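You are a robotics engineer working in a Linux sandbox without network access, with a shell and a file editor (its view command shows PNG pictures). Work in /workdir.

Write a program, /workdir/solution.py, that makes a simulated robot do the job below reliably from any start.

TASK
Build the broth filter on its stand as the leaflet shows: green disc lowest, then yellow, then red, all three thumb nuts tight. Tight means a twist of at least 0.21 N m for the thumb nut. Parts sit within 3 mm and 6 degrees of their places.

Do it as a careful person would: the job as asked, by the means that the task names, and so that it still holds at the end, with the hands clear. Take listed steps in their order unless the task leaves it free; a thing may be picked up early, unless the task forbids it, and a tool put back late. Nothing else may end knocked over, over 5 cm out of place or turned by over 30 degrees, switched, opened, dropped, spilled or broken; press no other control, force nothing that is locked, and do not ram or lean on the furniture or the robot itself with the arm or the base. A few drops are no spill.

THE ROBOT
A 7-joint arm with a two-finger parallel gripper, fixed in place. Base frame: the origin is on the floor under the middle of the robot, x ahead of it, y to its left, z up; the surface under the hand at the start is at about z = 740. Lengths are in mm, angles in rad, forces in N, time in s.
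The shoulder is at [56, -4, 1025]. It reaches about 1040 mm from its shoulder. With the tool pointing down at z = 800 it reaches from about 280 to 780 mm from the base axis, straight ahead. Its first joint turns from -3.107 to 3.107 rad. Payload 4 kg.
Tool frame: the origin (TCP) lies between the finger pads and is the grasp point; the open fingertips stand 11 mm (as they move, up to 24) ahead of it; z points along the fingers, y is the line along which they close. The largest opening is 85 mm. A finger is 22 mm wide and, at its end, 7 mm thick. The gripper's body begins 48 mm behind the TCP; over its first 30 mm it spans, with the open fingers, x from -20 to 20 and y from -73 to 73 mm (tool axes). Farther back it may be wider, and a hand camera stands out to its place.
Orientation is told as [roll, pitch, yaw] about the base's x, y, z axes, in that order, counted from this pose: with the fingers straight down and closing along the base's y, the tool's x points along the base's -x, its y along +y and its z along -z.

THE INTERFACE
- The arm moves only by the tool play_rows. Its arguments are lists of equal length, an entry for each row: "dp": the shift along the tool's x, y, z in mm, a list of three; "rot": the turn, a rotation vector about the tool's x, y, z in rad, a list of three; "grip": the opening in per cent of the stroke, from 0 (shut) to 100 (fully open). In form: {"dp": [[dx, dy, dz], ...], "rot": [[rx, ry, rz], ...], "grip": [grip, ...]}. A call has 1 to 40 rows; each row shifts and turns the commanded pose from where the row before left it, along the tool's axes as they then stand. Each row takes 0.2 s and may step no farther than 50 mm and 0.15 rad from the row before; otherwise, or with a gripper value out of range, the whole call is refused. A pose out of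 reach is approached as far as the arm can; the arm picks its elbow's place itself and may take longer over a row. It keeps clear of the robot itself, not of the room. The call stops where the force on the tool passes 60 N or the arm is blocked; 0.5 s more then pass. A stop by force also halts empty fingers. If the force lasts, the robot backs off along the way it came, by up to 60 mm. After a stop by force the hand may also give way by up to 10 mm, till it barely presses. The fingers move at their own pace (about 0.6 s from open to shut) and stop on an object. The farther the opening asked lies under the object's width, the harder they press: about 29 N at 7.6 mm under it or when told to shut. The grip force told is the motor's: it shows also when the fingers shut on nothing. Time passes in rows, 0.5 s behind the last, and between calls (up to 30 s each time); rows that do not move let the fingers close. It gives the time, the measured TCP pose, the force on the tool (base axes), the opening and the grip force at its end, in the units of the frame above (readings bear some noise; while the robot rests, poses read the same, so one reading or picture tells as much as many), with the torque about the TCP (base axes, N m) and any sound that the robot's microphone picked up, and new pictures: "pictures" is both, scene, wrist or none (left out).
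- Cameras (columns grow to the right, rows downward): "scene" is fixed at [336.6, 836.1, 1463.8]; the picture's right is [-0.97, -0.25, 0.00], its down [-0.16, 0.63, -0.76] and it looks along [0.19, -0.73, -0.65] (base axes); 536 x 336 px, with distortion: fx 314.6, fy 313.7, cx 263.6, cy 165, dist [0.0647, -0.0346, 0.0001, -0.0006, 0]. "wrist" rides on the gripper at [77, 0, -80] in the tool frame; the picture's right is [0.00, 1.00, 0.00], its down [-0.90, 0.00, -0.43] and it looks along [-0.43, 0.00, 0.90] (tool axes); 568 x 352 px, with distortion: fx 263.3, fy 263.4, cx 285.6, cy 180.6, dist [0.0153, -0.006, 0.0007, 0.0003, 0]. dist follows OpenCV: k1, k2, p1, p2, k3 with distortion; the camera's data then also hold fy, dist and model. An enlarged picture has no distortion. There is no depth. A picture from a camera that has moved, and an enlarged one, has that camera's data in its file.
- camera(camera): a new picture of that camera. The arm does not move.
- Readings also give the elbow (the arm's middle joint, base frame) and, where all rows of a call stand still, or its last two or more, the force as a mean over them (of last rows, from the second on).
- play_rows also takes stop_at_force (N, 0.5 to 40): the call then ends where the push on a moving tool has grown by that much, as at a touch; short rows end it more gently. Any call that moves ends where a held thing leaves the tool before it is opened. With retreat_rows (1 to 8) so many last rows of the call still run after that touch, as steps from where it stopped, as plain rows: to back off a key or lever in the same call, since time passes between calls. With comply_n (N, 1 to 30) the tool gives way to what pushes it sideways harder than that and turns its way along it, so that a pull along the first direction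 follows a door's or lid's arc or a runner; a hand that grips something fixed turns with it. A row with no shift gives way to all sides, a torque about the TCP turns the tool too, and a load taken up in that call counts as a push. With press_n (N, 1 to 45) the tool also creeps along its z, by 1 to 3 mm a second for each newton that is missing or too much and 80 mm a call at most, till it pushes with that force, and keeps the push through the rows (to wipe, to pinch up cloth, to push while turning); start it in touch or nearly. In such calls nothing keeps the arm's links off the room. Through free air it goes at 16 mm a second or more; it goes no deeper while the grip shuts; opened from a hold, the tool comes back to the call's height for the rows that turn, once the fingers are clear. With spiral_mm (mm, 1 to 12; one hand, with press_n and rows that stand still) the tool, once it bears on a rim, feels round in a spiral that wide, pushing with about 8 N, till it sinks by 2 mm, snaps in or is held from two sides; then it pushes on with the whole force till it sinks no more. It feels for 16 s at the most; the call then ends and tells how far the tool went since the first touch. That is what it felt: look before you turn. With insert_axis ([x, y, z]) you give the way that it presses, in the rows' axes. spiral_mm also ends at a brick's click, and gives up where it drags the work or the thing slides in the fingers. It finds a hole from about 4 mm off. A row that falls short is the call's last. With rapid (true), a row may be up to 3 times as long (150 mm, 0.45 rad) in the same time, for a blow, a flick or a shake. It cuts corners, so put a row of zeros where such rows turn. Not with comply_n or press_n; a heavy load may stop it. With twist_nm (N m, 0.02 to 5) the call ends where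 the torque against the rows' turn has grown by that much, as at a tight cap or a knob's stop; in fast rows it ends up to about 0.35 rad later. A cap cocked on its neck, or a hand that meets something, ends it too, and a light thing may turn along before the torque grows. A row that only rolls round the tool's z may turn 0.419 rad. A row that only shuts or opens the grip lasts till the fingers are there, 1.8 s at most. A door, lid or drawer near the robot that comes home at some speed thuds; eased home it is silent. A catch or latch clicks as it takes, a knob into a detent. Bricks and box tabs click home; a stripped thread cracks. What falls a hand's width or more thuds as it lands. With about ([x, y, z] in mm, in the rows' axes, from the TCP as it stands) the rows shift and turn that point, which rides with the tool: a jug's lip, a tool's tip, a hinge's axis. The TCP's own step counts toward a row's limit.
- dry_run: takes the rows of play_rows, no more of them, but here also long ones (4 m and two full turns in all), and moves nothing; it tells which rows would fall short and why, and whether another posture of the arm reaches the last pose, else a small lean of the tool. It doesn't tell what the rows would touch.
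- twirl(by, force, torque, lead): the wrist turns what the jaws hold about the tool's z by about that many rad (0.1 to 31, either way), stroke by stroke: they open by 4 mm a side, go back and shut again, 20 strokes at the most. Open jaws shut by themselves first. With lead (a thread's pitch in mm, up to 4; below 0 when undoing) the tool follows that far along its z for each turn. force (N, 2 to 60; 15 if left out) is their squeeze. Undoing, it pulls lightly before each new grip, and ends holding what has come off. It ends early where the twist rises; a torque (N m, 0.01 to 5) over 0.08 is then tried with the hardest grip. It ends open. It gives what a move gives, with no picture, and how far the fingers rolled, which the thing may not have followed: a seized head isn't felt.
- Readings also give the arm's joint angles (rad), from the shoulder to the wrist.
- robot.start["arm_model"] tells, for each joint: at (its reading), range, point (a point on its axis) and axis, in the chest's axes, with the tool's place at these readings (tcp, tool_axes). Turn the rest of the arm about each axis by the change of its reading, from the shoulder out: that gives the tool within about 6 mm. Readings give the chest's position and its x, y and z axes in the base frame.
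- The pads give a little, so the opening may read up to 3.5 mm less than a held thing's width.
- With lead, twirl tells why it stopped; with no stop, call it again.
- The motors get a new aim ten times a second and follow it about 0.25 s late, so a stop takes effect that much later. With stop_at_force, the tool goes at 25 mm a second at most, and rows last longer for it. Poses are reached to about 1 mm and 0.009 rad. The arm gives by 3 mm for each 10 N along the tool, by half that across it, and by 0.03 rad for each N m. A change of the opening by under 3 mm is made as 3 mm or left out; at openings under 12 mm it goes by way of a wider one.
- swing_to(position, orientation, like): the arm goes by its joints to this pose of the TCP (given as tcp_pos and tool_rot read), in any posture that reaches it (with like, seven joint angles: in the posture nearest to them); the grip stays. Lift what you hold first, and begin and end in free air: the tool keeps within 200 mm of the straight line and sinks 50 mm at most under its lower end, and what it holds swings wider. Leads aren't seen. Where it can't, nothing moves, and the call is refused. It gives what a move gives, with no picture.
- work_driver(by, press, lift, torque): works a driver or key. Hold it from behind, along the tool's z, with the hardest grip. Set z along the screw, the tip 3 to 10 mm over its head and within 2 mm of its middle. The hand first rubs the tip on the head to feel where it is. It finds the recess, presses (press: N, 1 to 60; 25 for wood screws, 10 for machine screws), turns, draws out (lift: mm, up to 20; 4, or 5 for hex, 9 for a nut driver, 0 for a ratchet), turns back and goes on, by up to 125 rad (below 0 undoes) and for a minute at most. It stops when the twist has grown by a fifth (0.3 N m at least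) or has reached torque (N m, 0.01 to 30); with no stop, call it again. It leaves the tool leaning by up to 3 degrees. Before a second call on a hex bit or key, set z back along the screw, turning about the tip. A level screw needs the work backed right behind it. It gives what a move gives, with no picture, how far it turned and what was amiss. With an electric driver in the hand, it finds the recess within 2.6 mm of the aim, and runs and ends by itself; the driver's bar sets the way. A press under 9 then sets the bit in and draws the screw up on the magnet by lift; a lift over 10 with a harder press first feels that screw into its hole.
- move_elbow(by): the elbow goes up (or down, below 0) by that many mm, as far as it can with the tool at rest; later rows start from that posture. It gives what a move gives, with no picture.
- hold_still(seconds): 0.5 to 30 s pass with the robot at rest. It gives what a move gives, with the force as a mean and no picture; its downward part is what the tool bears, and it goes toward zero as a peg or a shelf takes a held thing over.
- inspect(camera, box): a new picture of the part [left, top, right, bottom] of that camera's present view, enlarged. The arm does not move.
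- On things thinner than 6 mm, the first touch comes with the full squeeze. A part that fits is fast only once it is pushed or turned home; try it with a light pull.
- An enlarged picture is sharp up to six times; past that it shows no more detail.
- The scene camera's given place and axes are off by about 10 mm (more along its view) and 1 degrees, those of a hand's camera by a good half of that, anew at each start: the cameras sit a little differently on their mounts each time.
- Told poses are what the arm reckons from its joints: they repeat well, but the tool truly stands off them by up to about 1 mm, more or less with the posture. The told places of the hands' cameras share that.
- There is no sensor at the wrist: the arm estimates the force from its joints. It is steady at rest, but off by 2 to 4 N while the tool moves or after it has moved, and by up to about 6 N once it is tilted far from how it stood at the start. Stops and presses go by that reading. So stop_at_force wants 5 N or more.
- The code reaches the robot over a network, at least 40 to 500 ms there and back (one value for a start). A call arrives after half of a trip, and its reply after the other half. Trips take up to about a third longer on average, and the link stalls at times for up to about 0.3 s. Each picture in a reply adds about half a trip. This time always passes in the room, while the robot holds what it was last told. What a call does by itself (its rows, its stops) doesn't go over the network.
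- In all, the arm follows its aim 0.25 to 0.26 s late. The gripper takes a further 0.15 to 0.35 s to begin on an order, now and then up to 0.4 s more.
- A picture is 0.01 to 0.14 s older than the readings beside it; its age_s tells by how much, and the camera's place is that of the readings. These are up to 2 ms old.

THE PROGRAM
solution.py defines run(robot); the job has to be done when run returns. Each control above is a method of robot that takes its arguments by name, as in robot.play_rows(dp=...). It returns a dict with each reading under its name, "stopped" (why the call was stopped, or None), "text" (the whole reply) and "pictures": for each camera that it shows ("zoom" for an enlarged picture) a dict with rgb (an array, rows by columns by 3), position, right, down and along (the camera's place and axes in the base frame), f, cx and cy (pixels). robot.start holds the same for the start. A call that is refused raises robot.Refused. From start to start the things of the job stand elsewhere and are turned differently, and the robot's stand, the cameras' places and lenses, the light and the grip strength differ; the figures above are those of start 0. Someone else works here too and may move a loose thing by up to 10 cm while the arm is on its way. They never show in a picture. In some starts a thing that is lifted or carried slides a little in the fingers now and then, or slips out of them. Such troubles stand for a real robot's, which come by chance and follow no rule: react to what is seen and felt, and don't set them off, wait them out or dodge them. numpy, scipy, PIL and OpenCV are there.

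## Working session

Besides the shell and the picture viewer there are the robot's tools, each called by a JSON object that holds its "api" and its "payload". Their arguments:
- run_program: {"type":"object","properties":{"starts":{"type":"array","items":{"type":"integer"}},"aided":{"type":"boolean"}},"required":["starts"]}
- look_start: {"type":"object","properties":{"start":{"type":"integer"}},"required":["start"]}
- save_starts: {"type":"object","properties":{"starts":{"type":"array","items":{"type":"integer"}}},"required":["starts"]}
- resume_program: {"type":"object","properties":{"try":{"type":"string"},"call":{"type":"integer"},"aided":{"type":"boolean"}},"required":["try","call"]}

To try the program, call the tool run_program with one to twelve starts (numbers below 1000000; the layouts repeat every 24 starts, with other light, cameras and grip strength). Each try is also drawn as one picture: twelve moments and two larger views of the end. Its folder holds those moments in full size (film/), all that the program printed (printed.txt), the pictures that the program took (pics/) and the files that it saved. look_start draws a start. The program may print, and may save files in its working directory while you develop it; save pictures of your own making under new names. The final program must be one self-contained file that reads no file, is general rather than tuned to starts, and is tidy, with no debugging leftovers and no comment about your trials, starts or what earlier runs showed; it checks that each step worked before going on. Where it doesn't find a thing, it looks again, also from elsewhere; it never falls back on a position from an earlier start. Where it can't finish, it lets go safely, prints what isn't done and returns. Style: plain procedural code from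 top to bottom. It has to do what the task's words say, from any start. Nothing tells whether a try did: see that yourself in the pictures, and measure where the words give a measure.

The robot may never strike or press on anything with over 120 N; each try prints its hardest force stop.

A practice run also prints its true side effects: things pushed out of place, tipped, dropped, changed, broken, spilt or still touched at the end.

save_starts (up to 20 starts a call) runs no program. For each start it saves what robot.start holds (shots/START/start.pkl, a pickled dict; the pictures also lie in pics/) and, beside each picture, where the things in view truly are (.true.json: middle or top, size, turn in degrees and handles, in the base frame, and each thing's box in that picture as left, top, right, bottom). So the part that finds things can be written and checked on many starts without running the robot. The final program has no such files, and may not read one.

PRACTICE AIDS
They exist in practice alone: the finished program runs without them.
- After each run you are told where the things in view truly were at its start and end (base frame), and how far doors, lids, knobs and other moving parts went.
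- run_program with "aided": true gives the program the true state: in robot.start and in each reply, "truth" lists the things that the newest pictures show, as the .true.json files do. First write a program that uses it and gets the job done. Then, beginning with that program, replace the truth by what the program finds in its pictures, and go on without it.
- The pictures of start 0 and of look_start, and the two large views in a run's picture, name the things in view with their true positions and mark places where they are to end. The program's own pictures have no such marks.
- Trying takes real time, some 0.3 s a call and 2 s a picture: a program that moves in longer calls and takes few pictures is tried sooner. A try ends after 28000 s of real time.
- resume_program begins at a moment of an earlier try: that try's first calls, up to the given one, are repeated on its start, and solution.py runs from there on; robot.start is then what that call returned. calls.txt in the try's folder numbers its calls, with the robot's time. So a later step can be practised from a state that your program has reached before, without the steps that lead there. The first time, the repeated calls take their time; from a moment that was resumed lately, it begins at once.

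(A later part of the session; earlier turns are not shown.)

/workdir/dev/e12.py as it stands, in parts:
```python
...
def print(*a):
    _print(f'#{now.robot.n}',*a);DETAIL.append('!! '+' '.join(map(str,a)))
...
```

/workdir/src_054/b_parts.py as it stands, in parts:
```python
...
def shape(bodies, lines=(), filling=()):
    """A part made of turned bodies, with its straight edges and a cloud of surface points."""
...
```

{"api": "run_program", "payload": {"starts": [87,88,89,90,91,92,93,94,95,96]}}

```text
start 87: the program ran to its end; ended at 1658 s after 704 calls; force stops 0; side effects: none; picture: runs/055_start87/film.png
truly, at the start (base frame, mm): filter stand middle [418.0, 442.0, 874.0], turned -38.0 degrees; steel beaker middle [393.0, 687.0, 781.0], turned -148.0 degrees; funnel plate middle [462.0, 190.0, 753.0], turned 44.0 degrees; seal ring middle [184.0, 414.0, 749.0], turned 149.0 degrees; fine filter disc middle [84.0, 641.0, 753.0], turned -37.0 degrees; seal ring middle [248.0, 564.0, 749.0], turned -24.0 degrees; medium filter disc middle [102.0, 513.0, 753.0], turned -46.0 degrees; seal ring middle [-4.0, 581.0, 749.0], turned -54.0 degrees; coarse filter disc middle [289.0, 322.0, 753.0], turned 54.0 degrees; seal ring middle [277.0, 743.0, 749.0], turned 119.0 degrees; filter hopper middle [591.0, 318.0, 769.0], turned -44.0 degrees; long sleeve middle [634.0, 50.0, 794.0], turned -45.0 degrees; thick washer middle [624.0, 185.0, 756.0], turned -85.0 degrees; long sleeve middle [672.0, 89.0, 794.0], turned -45.0 degrees; thick washer middle [799.0, 118.0, 744.0], turned 8.0 degrees; long sleeve middle [711.0, 128.0, 794.0], turned -45.0 degrees
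truly, at the end (base frame, mm): filter stand middle [418.0, 442.0, 874.0], turned -38.0 degrees; steel beaker middle [410.0, 430.0, 799.0], turned 132.0 degrees; funnel plate middle [422.0, 445.0, 862.0], turned -38.0 degrees; seal ring middle [410.0, 430.0, 876.0], turned 81.0 degrees; fine filter disc middle [409.0, 430.0, 891.0], turned -26.0 degrees; seal ring middle [409.0, 429.0, 934.0], turned -32.0 degrees; medium filter disc middle [410.0, 430.0, 920.0], turned -143.0 degrees; seal ring middle [409.0, 430.0, 905.0], turned -52.0 degrees; coarse filter disc middle [409.0, 429.0, 949.0], turned 60.0 degrees; seal ring middle [409.0, 430.0, 963.0], turned 60.0 degrees; filter hopper middle [421.0, 444.0, 994.0], turned -38.0 degrees; thick washer middle [334.0, 440.0, 991.0], turned -83.0 degrees; long sleeve middle [334.0, 440.0, 806.0], turned -52.0 degrees; thick washer middle [438.0, 359.0, 990.0], turned -90.0 degrees; long sleeve middle [437.0, 360.0, 806.0], turned 133.0 degrees; thick washer middle [456.0, 489.0, 991.0], turned 11.0 degrees
sleeve: the sleeve did not go down to its seat; trying again.
beaker: the beaker is not where it was; trying again.
funnel: the funnel is not in the fingers; trying again.
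ring: the ring is not in the fingers; trying again.
ring: the ring is not in the fingers; trying again.
The filter is built and all three nuts are tight.

start 88: the program ran to its end; ended at 1310 s after 570 calls; force stops 0; side effects: none; picture: runs/055_start88/film.png
truly, at the start (base frame, mm): filter stand middle [409.0, 347.0, 874.0], turned 48.0 degrees; steel beaker middle [366.0, 587.0, 781.0], turned 26.0 degrees; funnel plate middle [446.0, 128.0, 753.0], turned -46.0 degrees; seal ring middle [217.0, 380.0, 749.0], turned 24.0 degrees; fine filter disc middle [150.0, 567.0, 753.0], turned -50.0 degrees; seal ring middle [293.0, 486.0, 749.0], turned -85.0 degrees; medium filter disc middle [97.0, 423.0, 753.0], turned -61.0 degrees; seal ring middle [25.0, 517.0, 749.0], turned -39.0 degrees; coarse filter disc middle [293.0, 216.0, 753.0], turned -138.0 degrees; seal ring middle [244.0, 732.0, 749.0], turned -48.0 degrees; filter hopper middle [576.0, 233.0, 769.0], turned -42.0 degrees; long sleeve middle [642.0, -41.0, 794.0], turned -34.0 degrees; thick washer middle [529.0, -46.0, 744.0], turned 27.0 degrees; long sleeve middle [673.0, 4.0, 794.0], turned -34.0 degrees; thick washer middle [788.0, -1.0, 744.0], turned -92.0 degrees; long sleeve middle [703.0, 50.0, 794.0], turned -34.0 degrees
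truly, at the end (base frame, mm): filter stand middle [409.0, 345.0, 874.0], turned 48.0 degrees; steel beaker middle [420.0, 336.0, 799.0], turned -75.0 degrees; funnel plate middle [406.0, 348.0, 862.0], turned 48.0 degrees; seal ring middle [420.0, 336.0, 876.0], turned 38.0 degrees; fine filter disc middle [421.0, 336.0, 891.0], turned -56.0 degrees; seal ring middle [421.0, 336.0, 934.0], turned -127.0 degrees; medium filter disc middle [420.0, 336.0, 920.0], turned -60.0 degrees; seal ring middle [421.0, 336.0, 905.0], turned 39.0 degrees; coarse filter disc middle [421.0, 336.0, 949.0], turned 180.0 degrees; seal ring middle [421.0, 336.0, 963.0], turned 50.0 degrees; filter hopper middle [440.0, 341.0, 994.0], turned -72.0 degrees; long sleeve middle [364.0, 385.0, 806.0], turned 75.0 degrees; thick washer middle [364.0, 386.0, 991.0], turned 137.0 degrees; long sleeve middle [405.0, 261.0, 806.0], turned 51.0 degrees; thick washer middle [493.0, 359.0, 990.0], turned 114.0 degrees; long sleeve middle [493.0, 359.0, 806.0], turned 144.0 degrees
sleeve: the sleeve is not in the fingers; trying again.
The filter is built and all three nuts are tight.

start 89: the program ran to its end; ended at 1517 s after 639 calls; force stops 0; side effects: none; picture: runs/055_start89/film.png
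truly, at the start (base frame, mm): filter stand middle [486.0, -94.0, 874.0], turned -91.0 degrees; steel beaker middle [653.0, -12.0, 781.0], turned 1.0 degrees; funnel plate middle [338.0, -337.0, 753.0], turned 165.0 degrees; seal ring middle [325.0, -93.0, 749.0], turned -171.0 degrees; fine filter disc middle [472.0, 230.0, 753.0], turned 153.0 degrees; seal ring middle [455.0, 89.0, 749.0], turned 155.0 degrees; medium filter disc middle [330.0, 128.0, 753.0], turned 90.0 degrees; seal ring middle [316.0, 262.0, 749.0], turned -99.0 degrees; coarse filter disc middle [298.0, 18.0, 753.0], turned -91.0 degrees; seal ring middle [595.0, 208.0, 749.0], turned -118.0 degrees; filter hopper middle [537.0, -354.0, 769.0], turned -76.0 degrees; long sleeve middle [385.0, -568.0, 794.0], turned -89.0 degrees; thick washer middle [369.0, -172.0, 744.0], turned 169.0 degrees; long sleeve middle [440.0, -567.0, 794.0], turned -89.0 degrees; thick washer middle [408.0, -456.0, 751.0], turned 166.0 degrees; long sleeve middle [494.0, -567.0, 794.0], turned -89.0 degrees
truly, at the end (base frame, mm): filter stand middle [486.0, -94.0, 874.0], turned -92.0 degrees; steel beaker middle [472.0, -94.0, 799.0], turned 89.0 degrees; funnel plate middle [462.0, -110.0, 862.0], turned 148.0 degrees; seal ring middle [472.0, -94.0, 934.0], turned -124.0 degrees; seal ring middle [472.0, -94.0, 905.0], turned -147.0 degrees; seal ring middle [472.0, -94.0, 876.0], turned 168.0 degrees; coarse filter disc middle [472.0, -94.0, 949.0], turned -112.0 degrees; seal ring middle [471.0, -93.0, 963.0], turned 1.0 degrees; filter hopper middle [489.0, -94.0, 993.0], turned -92.0 degrees; long sleeve middle [547.0, -96.0, 806.0], turned -142.0 degrees; thick washer middle [546.0, -96.0, 990.0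], turned -72.0 degrees; long sleeve middle [435.0, -27.0, 806.0], turned -151.0 degrees; thick washer middle [434.0, -27.0, 990.0], turned 68.0 degrees; long sleeve middle [431.0, -158.0, 806.0], turned 110.0 degrees; thick washer middle [430.0, -159.0, 990.0], turned 6.0 degrees; thumb nut middle [547.0, -96.0, 1002.0], turned 33.0 degrees
The filter is built and all three nuts are tight.

start 90: the program ran to its end; ended at 1250 s after 585 calls; force stops 0; side effects: none; picture: runs/055_start90/film.png
truly, at the start (base frame, mm): filter stand middle [318.0, 494.0, 874.0], turned 137.0 degrees; steel beaker middle [429.0, 662.0, 781.0], turned 52.0 degrees; funnel plate middle [422.0, 167.0, 753.0], turned -39.0 degrees; seal ring middle [225.0, 360.0, 749.0], turned -117.0 degrees; fine filter disc middle [86.0, 637.0, 753.0], turned -38.0 degrees; seal ring middle [142.0, 544.0, 749.0], turned -36.0 degrees; medium filter disc middle [108.0, 433.0, 753.0], turned -50.0 degrees; seal ring middle [5.0, 494.0, 749.0], turned 128.0 degrees; coarse filter disc middle [312.0, 273.0, 753.0], turned 146.0 degrees; seal ring middle [310.0, 705.0, 749.0], turned -141.0 degrees; filter hopper middle [567.0, 289.0, 769.0], turned -55.0 degrees; long sleeve middle [598.0, 14.0, 794.0], turned -45.0 degrees; thick washer middle [678.0, 4.0, 744.0], turned -179.0 degrees; long sleeve middle [637.0, 53.0, 794.0], turned -45.0 degrees; thick washer middle [565.0, 45.0, 756.0], turned -78.0 degrees; long sleeve middle [676.0, 92.0, 794.0], turned -45.0 degrees
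truly, at the end (base frame, mm): filter stand middle [318.0, 494.0, 874.0], turned 136.0 degrees; steel beaker middle [329.0, 506.0, 799.0], turned 29.0 degrees; funnel plate middle [324.0, 524.0, 862.0], turned 16.0 degrees; seal ring middle [329.0, 506.0, 876.0], turned 170.0 degrees; fine filter disc middle [329.0, 506.0, 891.0], turned 38.0 degrees; seal ring middle [329.0, 505.0, 934.0], turned -79.0 degrees; medium filter disc middle [330.0, 506.0, 920.0], turned -84.0 degrees; seal ring middle [330.0, 505.0, 905.0], turned 164.0 degrees; coarse filter disc middle [329.0, 506.0, 949.0], turned 143.0 degrees; seal ring middle [330.0, 506.0, 963.0], turned -146.0 degrees; filter hopper middle [324.0, 523.0, 994.0], turned 15.0 degrees; long sleeve middle [276.0, 450.0, 806.0], turned -19.0 degrees; thick washer middle [309.0, 578.0, 991.0], turned 169.0 degrees; long sleeve middle [403.0, 486.0, 806.0], turned 42.0 degrees; thick washer middle [276.0, 450.0, 990.0], turned 55.0 degrees; long sleeve middle [309.0, 578.0, 806.0], turned 29.0 degrees
washer: the washer is not where it was; trying again.
The filter is built and all three nuts are tight.

start 91: the program ran to its end; ended at 1518 s after 596 calls; force stops 0; side effects: none; picture: runs/055_start91/film.png
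truly, at the start (base frame, mm): filter stand middle [498.0, 347.0, 874.0], turned -131.0 degrees; steel beaker middle [383.0, 716.0, 781.0], turned 116.0 degrees; funnel plate middle [552.0, 131.0, 753.0], turned -45.0 degrees; seal ring middle [356.0, 223.0, 749.0], turned 77.0 degrees; fine filter disc middle [290.0, 614.0, 753.0], turned -130.0 degrees; seal ring middle [359.0, 496.0, 749.0], turned 156.0 degrees; medium filter disc middle [190.0, 461.0, 753.0], turned -26.0 degrees; seal ring middle [116.0, 572.0, 749.0], turned -61.0 degrees; coarse filter disc middle [259.0, 364.0, 753.0], turned 169.0 degrees; seal ring middle [496.0, 638.0, 749.0], turned -131.0 degrees; filter hopper middle [671.0, 252.0, 769.0], turned -37.0 degrees; long sleeve middle [704.0, -21.0, 794.0], turned -45.0 degrees; thick washer middle [749.0, 92.0, 756.0], turned -66.0 degrees; long sleeve middle [743.0, 18.0, 794.0], turned -45.0 degrees; thick washer middle [827.0, 171.0, 744.0], turned 83.0 degrees; long sleeve middle [782.0, 57.0, 794.0], turned -45.0 degrees
truly, at the end (base frame, mm): filter stand middle [499.0, 346.0, 874.0], turned -133.0 degrees; steel beaker middle [488.0, 356.0, 799.0], turned 63.0 degrees; funnel plate middle [492.0, 376.0, 862.0], turned -13.0 degrees; seal ring middle [489.0, 357.0, 876.0], turned 78.0 degrees; fine filter disc middle [488.0, 357.0, 891.0], turned 176.0 degrees; seal ring middle [488.0, 358.0, 934.0], turned 123.0 degrees; seal ring middle [488.0, 356.0, 905.0], turned -24.0 degrees; coarse filter disc middle [488.0, 357.0, 949.0], turned 126.0 degrees; seal ring middle [488.0, 357.0, 963.0], turned -174.0 degrees; filter hopper middle [492.0, 376.0, 993.0], turned -13.0 degrees; long sleeve middle [544.0, 304.0, 806.0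], turned 75.0 degrees; thick washer middle [505.0, 430.0, 990.0], turned 17.0 degrees; long sleeve middle [505.0, 430.0, 806.0], turned -101.0 degrees; thick washer middle [416.0, 334.0, 990.0], turned -108.0 degrees; long sleeve middle [416.0, 333.0, 806.0], turned -40.0 degrees; thick washer middle [544.0, 305.0, 990.0], turned 47.0 degrees
The filter is built and all three nuts are tight.

start 92: the program ran to its end; ended at 1261 s after 565 calls; force stops 0; side effects: none; picture: runs/055_start92/film.png
truly, at the start (base frame, mm): filter stand middle [430.0, 381.0, 874.0], turned -45.0 degrees; steel beaker middle [498.0, 576.0, 781.0], turned 90.0 degrees; funnel plate middle [451.0, 126.0, 753.0], turned 62.0 degrees; seal ring middle [309.0, 262.0, 749.0], turned 79.0 degrees; fine filter disc middle [226.0, 622.0, 753.0], turned 45.0 degrees; seal ring middle [234.0, 370.0, 749.0], turned 128.0 degrees; medium filter disc middle [153.0, 487.0, 753.0], turned -76.0 degrees; seal ring middle [52.0, 573.0, 749.0], turned -15.0 degrees; coarse filter disc middle [336.0, 544.0, 753.0], turned 138.0 degrees; seal ring middle [321.0, 715.0, 749.0], turned -145.0 degrees; filter hopper middle [632.0, 278.0, 769.0], turned -43.0 degrees; long sleeve middle [669.0, 14.0, 794.0], turned -45.0 degrees; thick washer middle [664.0, -89.0, 744.0], turned -166.0 degrees; long sleeve middle [708.0, 53.0, 794.0], turned -45.0 degrees; thick washer middle [589.0, -6.0, 744.0], turned 41.0 degrees; long sleeve middle [747.0, 92.0, 794.0], turned -45.0 degrees
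truly, at the end (base frame, mm): filter stand middle [426.0, 381.0, 874.0], turned -47.0 degrees; steel beaker middle [415.0, 372.0, 799.0], turned 122.0 degrees; funnel plate middle [420.0, 352.0, 862.0], turned -168.0 degrees; seal ring middle [415.0, 371.0, 876.0], turned 149.0 degrees; fine filter disc middle [415.0, 371.0, 891.0], turned 77.0 degrees; seal ring middle [416.0, 371.0, 905.0], turned 171.0 degrees; medium filter disc middle [416.0, 371.0, 920.0], turned -54.0 degrees; seal ring middle [416.0, 371.0, 934.0], turned 49.0 degrees; coarse filter disc middle [416.0, 371.0, 949.0], turned 121.0 degrees; seal ring middle [415.0, 371.0, 963.0], turned 147.0 degrees; filter hopper middle [429.0, 384.0, 993.0], turned -48.0 degrees; long sleeve middle [471.0, 423.0, 806.0], turned 53.0 degrees; thick washer middle [432.0, 296.0, 990.0], turned -165.0 degrees; long sleeve middle [343.0, 394.0, 806.0], turned -132.0 degrees; thick washer middle [471.0, 422.0, 991.0], turned -18.0 degrees; long sleeve middle [431.0, 297.0, 806.0], turned 146.0 degrees
The filter is built and all three nuts are tight.

start 93: the program ran to its end; ended at 1529 s after 669 calls; force stops 0; side effects: none; picture: runs/055_start93/film.png
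truly, at the start (base frame, mm): filter stand middle [577.0, 208.0, 874.0], turned -90.0 degrees; steel beaker middle [740.0, 382.0, 781.0], turned 2.0 degrees; funnel plate middle [479.0, 2.0, 753.0], turned -89.0 degrees; seal ring middle [431.0, 372.0, 749.0], turned -30.0 degrees; fine filter disc middle [547.0, 583.0, 753.0], turned -152.0 degrees; seal ring middle [615.0, 396.0, 749.0], turned -14.0 degrees; medium filter disc middle [428.0, 501.0, 753.0], turned -98.0 degrees; seal ring middle [418.0, 634.0, 749.0], turned -90.0 degrees; coarse filter disc middle [408.0, 164.0, 753.0], turned 113.0 degrees; seal ring middle [716.0, 553.0, 749.0], turned -65.0 degrees; filter hopper middle [641.0, 9.0, 769.0], turned -91.0 degrees; long sleeve middle [483.0, -211.0, 794.0], turned -89.0 degrees; thick washer middle [696.0, 121.0, 744.0], turned 110.0 degrees; long sleeve middle [538.0, -210.0, 794.0], turned -89.0 degrees; thick washer middle [692.0, -125.0, 744.0], turned 150.0 degrees; long sleeve middle [593.0, -210.0, 794.0], turned -89.0 degrees
truly, at the end (base frame, mm): filter stand middle [578.0, 208.0, 874.0], turned -90.0 degrees; steel beaker middle [563.0, 209.0, 799.0], turned 22.0 degrees; funnel plate middle [554.0, 225.0, 862.0], turned 30.0 degrees; seal ring middle [564.0, 208.0, 876.0], turned -10.0 degrees; seal ring middle [564.0, 207.0, 905.0], turned 16.0 degrees; seal ring middle [564.0, 208.0, 934.0], turned -28.0 degrees; coarse filter disc middle [564.0, 208.0, 949.0], turned 82.0 degrees; seal ring middle [564.0, 208.0, 963.0], turned -75.0 degrees; filter hopper middle [583.0, 208.0, 994.0], turned -90.0 degrees; long sleeve middle [640.0, 208.0, 806.0], turned 78.0 degrees; thick washer middle [525.0, 274.0, 991.0], turned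 -94.0 degrees; long sleeve middle [526.0, 273.0, 806.0], turned -96.0 degrees; thick washer middle [639.0, 208.0, 991.0], turned -28.0 degrees; long sleeve middle [525.0, 143.0, 806.0], turned -29.0 degrees; thick washer middle [525.0, 142.0, 990.0], turned 103.0 degrees; thumb nut middle [639.0, 208.0, 1003.0], turned 55.0 degrees
funnel: the funnel is not where it was; trying again.
ring: the ring is not in the fingers; trying again.
The filter is built and all three nuts are tight.

start 94: the program ran to its end; ended at 1546 s after 609 calls; force stops 0; side effects: none; picture: runs/055_start94/film.png
truly, at the start (base frame, mm): filter stand middle [459.0, 287.0, 874.0], turned -44.0 degrees; steel beaker middle [553.0, 459.0, 781.0], turned 138.0 degrees; funnel plate middle [527.0, 49.0, 753.0], turned 138.0 degrees; seal ring middle [288.0, 239.0, 749.0], turned -129.0 degrees; fine filter disc middle [266.0, 591.0, 753.0], turned -24.0 degrees; seal ring middle [247.0, 436.0, 749.0], turned -139.0 degrees; medium filter disc middle [192.0, 330.0, 753.0], turned 133.0 degrees; coarse filter disc middle [338.0, 383.0, 753.0], turned -36.0 degrees; seal ring middle [382.0, 503.0, 749.0], turned -117.0 degrees; filter hopper middle [644.0, 178.0, 769.0], turned -40.0 degrees; long sleeve middle [720.0, -75.0, 794.0], turned -45.0 degrees; thick washer middle [565.0, -87.0, 744.0], turned 169.0 degrees; long sleeve middle [759.0, -36.0, 794.0], turned -45.0 degrees; thick washer middle [667.0, -176.0, 744.0], turned 67.0 degrees; long sleeve middle [798.0, 3.0, 794.0], turned -45.0 degrees; thick washer middle [893.0, -25.0, 744.0], turned -45.0 degrees
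truly, at the end (base frame, mm): filter stand middle [460.0, 288.0, 874.0], turned -43.0 degrees; steel beaker middle [450.0, 277.0, 799.0], turned -126.0 degrees; funnel plate middle [431.0, 282.0, 862.0], turned 76.0 degrees; seal ring middle [450.0, 278.0, 876.0], turned -131.0 degrees; seal ring middle [450.0, 278.0, 905.0], turned 107.0 degrees; seal ring middle [450.0, 278.0, 934.0], turned -164.0 degrees; coarse filter disc middle [450.0, 278.0, 949.0], turned -89.0 degrees; seal ring middle [450.0, 278.0, 963.0], turned -101.0 degrees; filter hopper middle [462.0, 292.0, 994.0], turned -44.0 degrees; thick washer middle [502.0, 332.0, 991.0], turned -125.0 degrees; long sleeve middle [375.0, 295.0, 806.0], turned -94.0 degrees; thick washer middle [375.0, 296.0, 990.0], turned -66.0 degrees; long sleeve middle [471.0, 205.0, 806.0], turned 146.0 degrees; thick washer middle [470.0, 204.0, 991.0], turned 119.0 degrees; thumb nut middle [375.0, 295.0, 1002.0], turned -167.0 degrees; thumb nut middle [502.0, 333.0, 1003.0], turned 29.0 degrees
The filter is built and all three nuts are tight.

start 95: the program ran to its end; ended at 2063 s after 1285 calls; force stops 0; side effects: none; picture: runs/055_start95/film.png
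truly, at the start (base frame, mm): filter stand middle [465.0, 274.0, 874.0], turned -45.0 degrees; steel beaker middle [540.0, 410.0, 781.0], turned 119.0 degrees; funnel plate middle [542.0, 48.0, 753.0], turned -58.0 degrees; seal ring middle [235.0, 272.0, 749.0], turned -42.0 degrees; fine filter disc middle [209.0, 486.0, 753.0], turned 65.0 degrees; seal ring middle [396.0, 496.0, 749.0], turned -44.0 degrees; medium filter disc middle [173.0, 356.0, 753.0], turned -131.0 degrees; seal ring middle [91.0, 439.0, 749.0], turned -57.0 degrees; coarse filter disc middle [337.0, 190.0, 753.0], turned 171.0 degrees; seal ring middle [320.0, 605.0, 749.0], turned 74.0 degrees; filter hopper middle [676.0, 173.0, 769.0], turned -47.0 degrees; long sleeve middle [704.0, -92.0, 794.0], turned -45.0 degrees; thick washer middle [737.0, -8.0, 756.0], turned -166.0 degrees; long sleeve middle [743.0, -53.0, 794.0], turned -45.0 degrees; thick washer middle [640.0, -137.0, 744.0], turned -98.0 degrees; long sleeve middle [782.0, -14.0, 794.0], turned -45.0 degrees
truly, at the end (base frame, mm): filter stand middle [466.0, 275.0, 874.0], turned -45.0 degrees; steel beaker middle [456.0, 265.0, 799.0], turned -143.0 degrees; funnel plate middle [469.0, 278.0, 862.0], turned -45.0 degrees; seal ring middle [456.0, 265.0, 905.0], turned -108.0 degrees; seal ring middle [456.0, 265.0, 934.0], turned -79.0 degrees; seal ring middle [456.0, 265.0, 876.0], turned -61.0 degrees; coarse filter disc middle [455.0, 266.0, 949.0], turned -126.0 degrees; seal ring middle [455.0, 266.0, 963.0], turned -162.0 degrees; filter hopper middle [469.0, 278.0, 994.0], turned -45.0 degrees; thick washer middle [381.0, 284.0, 991.0], turned -80.0 degrees; long sleeve middle [382.0, 285.0, 806.0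], turned -124.0 degrees; thick washer middle [509.0, 318.0, 991.0], turned -83.0 degrees; long sleeve middle [475.0, 191.0, 806.0], turned 159.0 degrees; thick washer middle [474.0, 191.0, 991.0], turned -113.0 degrees; thumb nut middle [509.0, 317.0, 1003.0], turned 121.0 degrees; thumb nut middle [474.0, 191.0, 1002.0], turned -82.0 degrees
beaker: the beaker did not go down to its seat; trying again.
beaker: the beaker had shifted in the fingers; trying again.
nut: no nut was found; trying again.
The filter is built and all three nuts are tight.

start 96: the program ran to its end; ended at 1244 s after 565 calls; force stops 0; side effects: none; picture: runs/055_start96/film.png
truly, at the start (base frame, mm): filter stand middle [581.0, 57.0, 874.0], turned -178.0 degrees; steel beaker middle [401.0, 19.0, 781.0], turned 17.0 degrees; funnel plate middle [416.0, -136.0, 753.0], turned -86.0 degrees; seal ring middle [370.0, 211.0, 749.0], turned 172.0 degrees; fine filter disc middle [498.0, 454.0, 753.0], turned -90.0 degrees; seal ring middle [510.0, 344.0, 749.0], turned -98.0 degrees; medium filter disc middle [486.0, 243.0, 753.0], turned -90.0 degrees; seal ring middle [394.0, 429.0, 749.0], turned -101.0 degrees; coarse filter disc middle [644.0, 214.0, 753.0], turned -175.0 degrees; seal ring middle [666.0, 464.0, 749.0], turned -105.0 degrees; filter hopper middle [611.0, -128.0, 769.0], turned -87.0 degrees; long sleeve middle [401.0, -345.0, 794.0], turned -96.0 degrees; thick washer middle [516.0, -463.0, 744.0], turned 78.0 degrees; long sleeve middle [455.0, -351.0, 794.0], turned -96.0 degrees; thick washer middle [392.0, -419.0, 744.0], turned -171.0 degrees; long sleeve middle [510.0, -357.0, 794.0], turned -96.0 degrees
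truly, at the end (base frame, mm): filter stand middle [580.0, 54.0, 874.0], turned -179.0 degrees; steel beaker middle [581.0, 69.0, 799.0], turned -12.0 degrees; funnel plate middle [595.0, 79.0, 862.0], turned -59.0 degrees; seal ring middle [578.0, 69.0, 876.0], turned 123.0 degrees; fine filter disc middle [578.0, 69.0, 891.0], turned -79.0 degrees; seal ring middle [579.0, 69.0, 934.0], turned -158.0 degrees; medium filter disc middle [578.0, 69.0, 920.0], turned -149.0 degrees; seal ring middle [577.0, 69.0, 905.0], turned -100.0 degrees; coarse filter disc middle [578.0, 69.0, 949.0], turned 147.0 degrees; seal ring middle [578.0, 70.0, 963.0], turned -164.0 degrees; filter hopper middle [595.0, 79.0, 993.0], turned -59.0 degrees; long sleeve middle [580.0, -7.0, 806.0], turned 74.0 degrees; thick washer middle [644.0, 108.0, 990.0], turned 48.0 degrees; long sleeve middle [644.0, 108.0, 806.0], turned -71.0 degrees; thick washer middle [580.0, -7.0, 990.0], turned 38.0 degrees; long sleeve middle [513.0, 107.0, 806.0], turned -68.0 degrees
The filter is built and all three nuts are tight.
```

```bash
cd /workdir && cmp solution.py final_055.py && echo same; ls runs/055_start87 runs/055_start87/film; tail -n 25 runs/055_start87/calls.txt | cut -c1-260; cat src/i_nuts.py
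```

```text
same
runs/055_start87:
calls.txt
film
film.png
pics
printed.txt
solution.py

runs/055_start87/film:
00_0s.png
01_66s.png
02_126s.png
03_177s.png
04_267s.png
05_375s.png
06_579s.png
07_798s.png
08_1045s.png
09_1225s.png
10_1436s.png
11_1658s.png
680 1608.7 s play_rows
681 1610.4 s play_rows
682 1611.4 s play_rows
683 1618.8 s play_rows
684 1619.1 s inspect
685 1622.8 s play_rows
686 1623.1 s inspect
687 1624.7 s play_rows
688 1627.7 s play_rows
689 1631.5 s play_rows
690 1632.5 s play_rows
691 1634.0 s play_rows
692 1634.9 s play_rows
693 1637.5 s play_rows
694 1637.8 s inspect
695 1641.5 s play_rows
696 1641.8 s inspect
697 1643.4 s play_rows
698 1646.4 s play_rows
699 1650.4 s play_rows
700 1651.8 s play_rows
701 1653.2 s play_rows
702 1654.4 s play_rows
703 1655.5 s play_rows
704 1658.0 s play_rows


# ---------------------------------------------------------------- the thumb nuts

LEAD = 1.35 / (2 * np.pi)
NUT_SEAT = PLATE_TOP + 231.0
NUT_OPEN = 35.0
TWIST = 0.3


def wrench_pose(nut, swivel, rise=0.0):
    """The tool's pose at a nut on its rod, at a height that serves all along the thread."""
    place = apply(now.stand.pose, [*nut.seat[:2, 3], NUT_SEAT + 1.0 + rise]) + nut.offset
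    return shift(place) @ turn(Z * (wrench_heading(nut.seat) + swivel)) @ grasp_of("nut", GRIPS["nut"])


def roll_rows(nut, start, end):
    return [wrench_pose(nut, swivel) for swivel in np.linspace(start, end, int(abs(end - start) / 0.23) + 2)[1:]]


def sight_nut(nut, reach):
    """Measures a nut on its rod from both ends of a stroke. Returns how far it is over its washer."""
    hopper, views = things_of("hopper")[0], []
    shown = np.vstack([apply(t.pose, SHAPES[t.kind].cloud) for t in (nut, hopper)])
    rise = max(0.0, now.aim[2, 3] - wrench_pose(nut, 0)[2, 3])
    if now.opening != NUT_OPEN:
        set_gap(NUT_OPEN)
    for swivel in (-SWIVEL, SWIVEL):
        if not is_near(now.aim, wrench_pose(nut, swivel, rise), 6):
            move(wrench_pose(nut, swivel, rise))
        views.append(close_up(shown, 5))
    pose = best_shift(views[1], "hopper", hopper.pose, 5)
    for _ in range(2):
        pose, quality = fit(views, "hopper", pose, [2, 2, 1, 0.002, 0.002, 0.02])
    if quality < 0.2:
        raise Trouble("the stand is not where it was")
    stand = pose @ inverse(hopper.seat)
    set_stand(shift([*stand[:2, 3], TABLE]) @ turn(Z * heading_of(stand)))
    seen = best_shift(views[1], "nut", stand @ nut.seat, reach, (Z, now.pose[:3, 1] * 1.5 / reach))
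    for _ in range(2):
        seen, quality = fit(views, "nut", seen, [1.5, 1.5, 1.5, 0, 0, 0])
    if quality < 0.22:
        nut.tried.append(now.pose)
        if len(nut.tried) > 1:
            forget(nut)
        raise Trouble("the nut is not on its rod")
    nut.seat[2, 3] = (inverse(stand) @ seen)[2, 3]
    nut.pose = now.stand.pose @ nut.seat
    nut.offset = (seen[:3, 3] - nut.pose[:3, 3]) * [1, 1, 0]
    return nut.seat[2, 3] - NUT_SEAT


def check_nut(stopped=None):
    if stopped or not 24 < now.gap < 31:
        raise Trouble("the fingers lost the nut on its rod")


def turn_on(nut, strokes):
    """Turns a nut on by some strokes, which are short so that the fingers clear the hopper. Ends holding it."""
    forth, back = roll_rows(nut, SWIVEL, -SWIVEL), roll_rows(nut, -SWIVEL, SWIVEL)
    move(back[-1])
    for done in range(0, strokes, 2):
        count, skip = min(2, strokes - done), 0 if done else 1 + len(back)
        poses = ([forth[-1]] + back + [back[-1]] + forth) * count
        gaps = ([NUT_OPEN] * (1 + len(back)) + [0.0] * (1 + len(forth))) * count
        check_nut(play(poses[skip:], gaps[skip:]))


def run_down(nut):
    """Turns a nut down its thread till it meets its washer, but no farther: one nut alone would tilt the hopper."""
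    for _ in range(6):
        strokes = min(16, round((sight_nut(nut, 3) - 0.2) / (2 * SWIVEL * LEAD)))
        if strokes > 0:
            turn_on(nut, strokes)
            nut.seat[2, 3] -= strokes * 2 * SWIVEL * LEAD
            nut.pose = now.stand.pose @ nut.seat
        if strokes < 5:
            return
    raise Trouble("a nut does not go down its thread")


def start_nut(seat):
    """Gives the held nut its first turn on the rod, and leaves it there."""
    nut, rod = now.held, now.stand.pose @ seat
    play([rod @ shift(-Z * LEAD * angle) @ turn(-Z * angle) @ inverse(rod) @ now.aim
          for angle in np.linspace(0, 2 * SWIVEL, 15)[1:]])
    nut.seat, nut.offset, nut.tried = shift([*seat[:2, 3], ROD_TOP - 6]), np.zeros(3), []
    now.held, nut.pose = None, now.stand.pose @ nut.seat


def leave_nut():
    set_gap(NUT_OPEN)
    rise(26)


def holds_twist(nut):
    """Takes a nut anew and tries to turn it on. Tells whether it withstood the twist."""
    back = roll_rows(nut, -SWIVEL, SWIVEL)
    check_nut(play([now.aim] + back + [back[-1]], [NUT_OPEN] * (1 + len(back)) + [0.0]))
    stopped = play(roll_rows(nut, SWIVEL, -SWIVEL), twist_nm=TWIST)
    check_nut()
    return bool(stopped)


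def tighten():
    """Draws the nuts down in turn, till all three withstand the twist one after the other."""
    nuts, in_a_row = [nut for nut in things_of("nut") if nut.seat is not None], 0
    for visit in range(24):
        nut = nuts[visit % 3]
        now.opening = NUT_OPEN
        travel(wrench_pose(nut, -SWIVEL, 22))
        run_down(nut)
        turn_on(nut, 2 if visit < 3 else 1)
        in_a_row = in_a_row + 1 if holds_twist(nut) else 0
        leave_nut()
        if in_a_row == 3:
            return
    raise Trouble("the nuts did not get tight")
```

View /workdir/runs/055_start95/film.png

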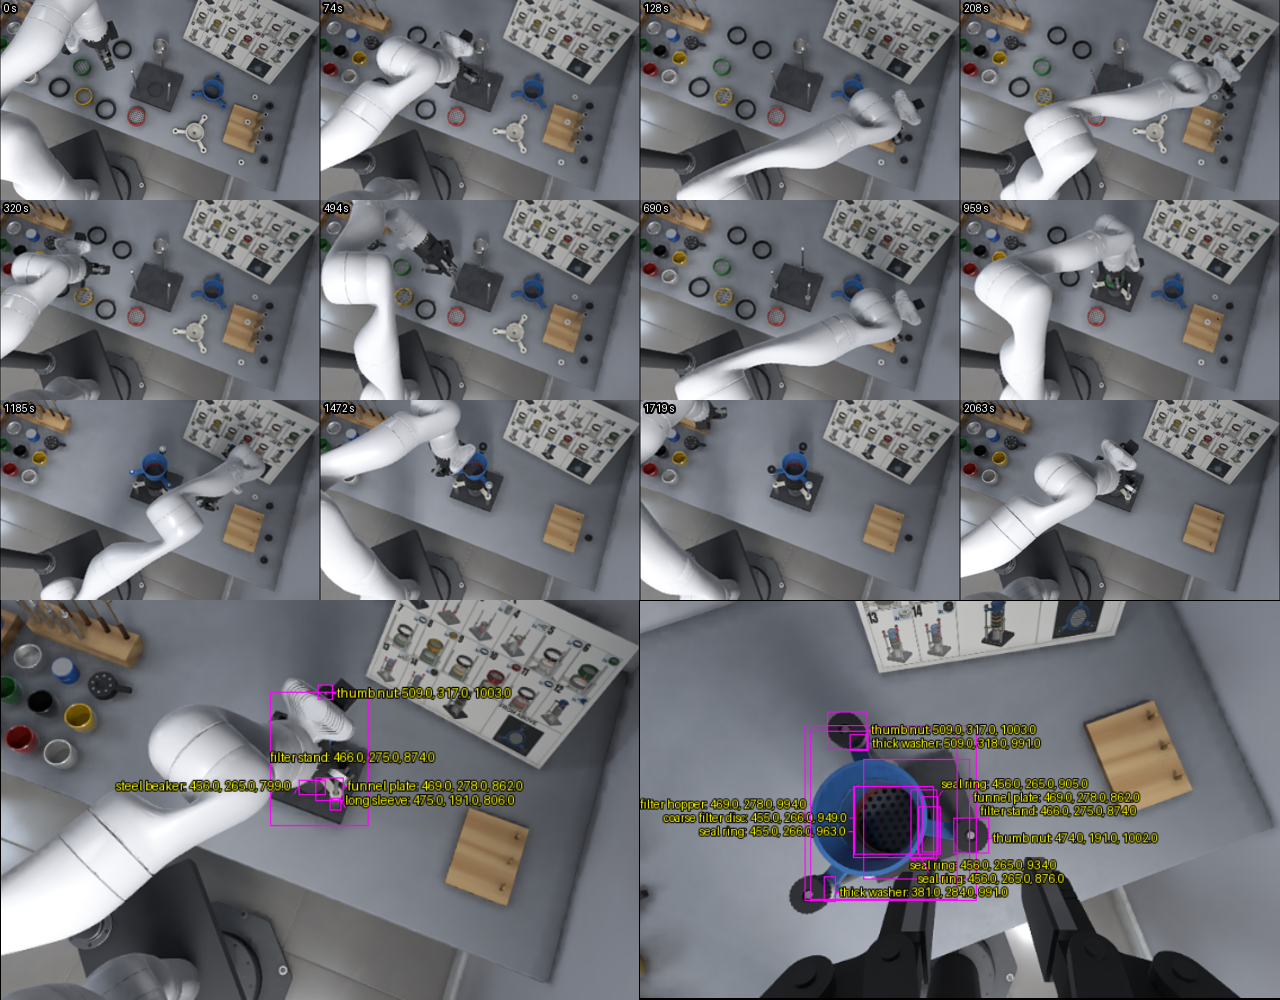

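```bash
cd /workdir && python - <<'EOF'
import cv2,numpy as np
T=[]
for s in range(87,97):
    im=cv2.imread(f'runs/055_start{s}/film.png')[600:,640:]
    im=(255*(im/255.)**0.75).astype('u1');cv2.putText(im,str(s),(8,30),0,1,(0,0,255),2);T.append(im)
T+=[np.zeros_like(T[0])]*2
cv2.imwrite('/tmp/ends.png',np.vstack([np.hstack(T[i:i+3]) for i in range(0,12,3)]))
EOF
for s in 87 89 95; do ls runs/055_start$s/pics | wc -l; ls runs/055_start$s/pics | tail -4; cmp runs/055_start$s/solution.py solution.py && echo same; done; cat runs/055_start87/printed.txt; sed -n '/^def check_seated/,/^def /p;/^def check_hold/,/^def /p' src/*.py
```

```text
426
751_zoom.json
751_zoom.png
753_zoom.json
753_zoom.png
same
406
685_zoom.json
685_zoom.png
687_zoom.json
687_zoom.png
same
1476
998_wrist.json
998_wrist.png
999_zoom.json
999_zoom.png
same
sleeve: the sleeve did not go down to its seat; trying again.
beaker: the beaker is not where it was; trying again.
funnel: the funnel is not in the fingers; trying again.
ring: the ring is not in the fingers; trying again.
ring: the ring is not in the fingers; trying again.
The filter is built and all three nuts are tight.
def check_hold():
    """Raises Trouble where the fingers no longer hold the thing."""
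    thing, width = now.held, now.grip.width
    if not max(1.0, width - 5.5) < now.gap < width + 5:
        now.held, thing.pose = None, now.pose @ now.in_hand
        forget(thing)
        raise Trouble(f"the {thing.kind} is not in the fingers")


def pinch_frame(kind, pose):
def check_seated(thing, from_here=False):
    """Tells whether a part is seen on its seat, from one of several sides, and forgets it if not.

    A part of the stack that is off the stand's axis is noted as loose, so that it is set in once more.
    """
    poses = outlooks(middle_of(thing.kind, thing.pose), (260, 300, 220), 3)
    for _ in chain([now.pose] * from_here, visits(poses)):
        pose = sits(thing.kind, thing.seat)
        if pose is not None:
            if thing.kind in STACKED and apart(pose, thing.pose) > 2.2 and now.reseatings < 4:
                now.reseatings += 1
                thing.seat, thing.pose = None, shift(pose[:3, 3] - thing.pose[:3, 3]) @ thing.pose
            return True
    forget(thing)
    return False


def back_off():
```

View /tmp/ends.png

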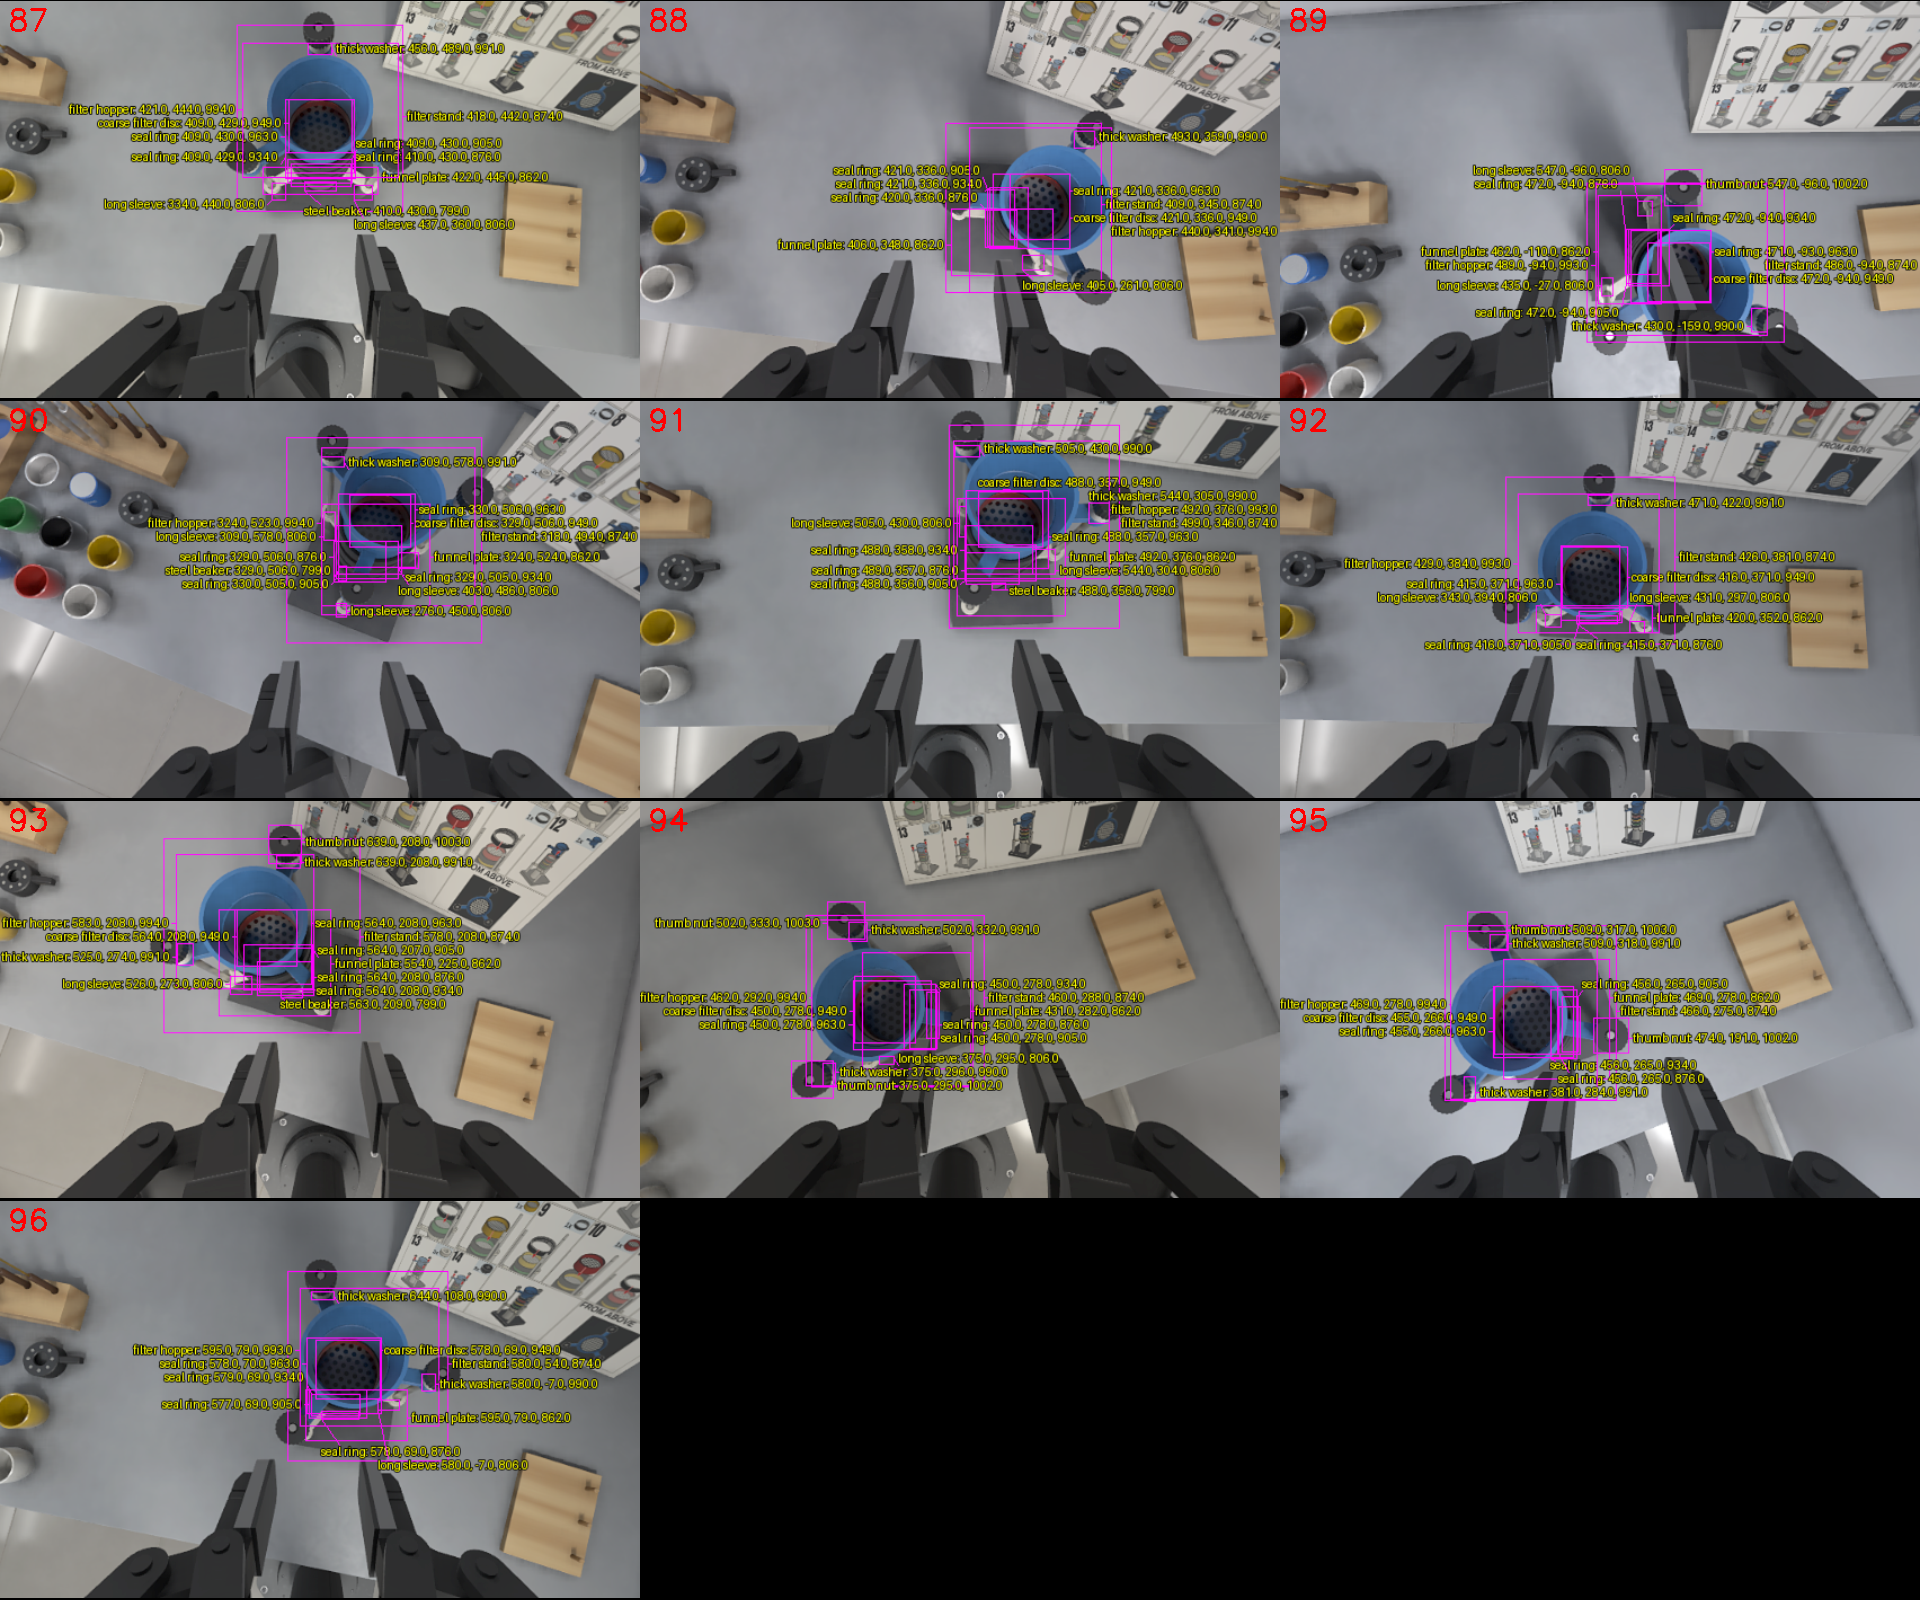

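```bash
cd /workdir && python - <<'EOF'
import cv2,numpy as np,glob,os,json
def num(p): return int(os.path.basename(p).split('_')[0])
def tile(p,txt,w=320,h=200):
    im=cv2.imread(p);s=min(w/im.shape[1],h/im.shape[0]);im=cv2.resize(im,None,fx=s,fy=s,interpolation=cv2.INTER_AREA)
    o=np.zeros((h,w,3),'u1');o[:im.shape[0],:im.shape[1]]=(255*(im/255.)**0.6).astype('u1')[:h,:w]
    cv2.putText(o,txt,(4,16),0,0.5,(0,0,255),2);return o
T=[]
for s in range(87,97):
    Z=sorted(glob.glob(f'runs/055_start{s}/pics/*_zoom.png'),key=num)[-6:][1::2]
    T+=[tile(p,f'{s} #{num(p)}') for p in Z]
cv2.imwrite('/tmp/nuts.png',np.vstack([np.hstack(T[i:i+6]) for i in range(0,30,6)]))
print(open(sorted(glob.glob('runs/055_start89/pics/*_zoom.json'))[0]).read()[:500])
R=[]
for s in (89,91,93,94,95):
    F=sorted(glob.glob(f'runs/055_start{s}/film/*.png'))
    R.append(np.hstack([tile(p,f'{s} {os.path.basename(p)[3:-4]}',400,250) for p in F[5:9]]))
cv2.imwrite('/tmp/order.png',np.vstack(R))
EOF
```

```text
{"position": [434.9, -131.9, 1220.6], "right": [-0.729, 0.6845, -0.001], "down": [0.6549, 0.698, 0.2896], "along": [0.1989, 0.2104, -0.9571], "f": 503.3, "cx": 267.0, "cy": 243.2, "age_s": 0.033}
```

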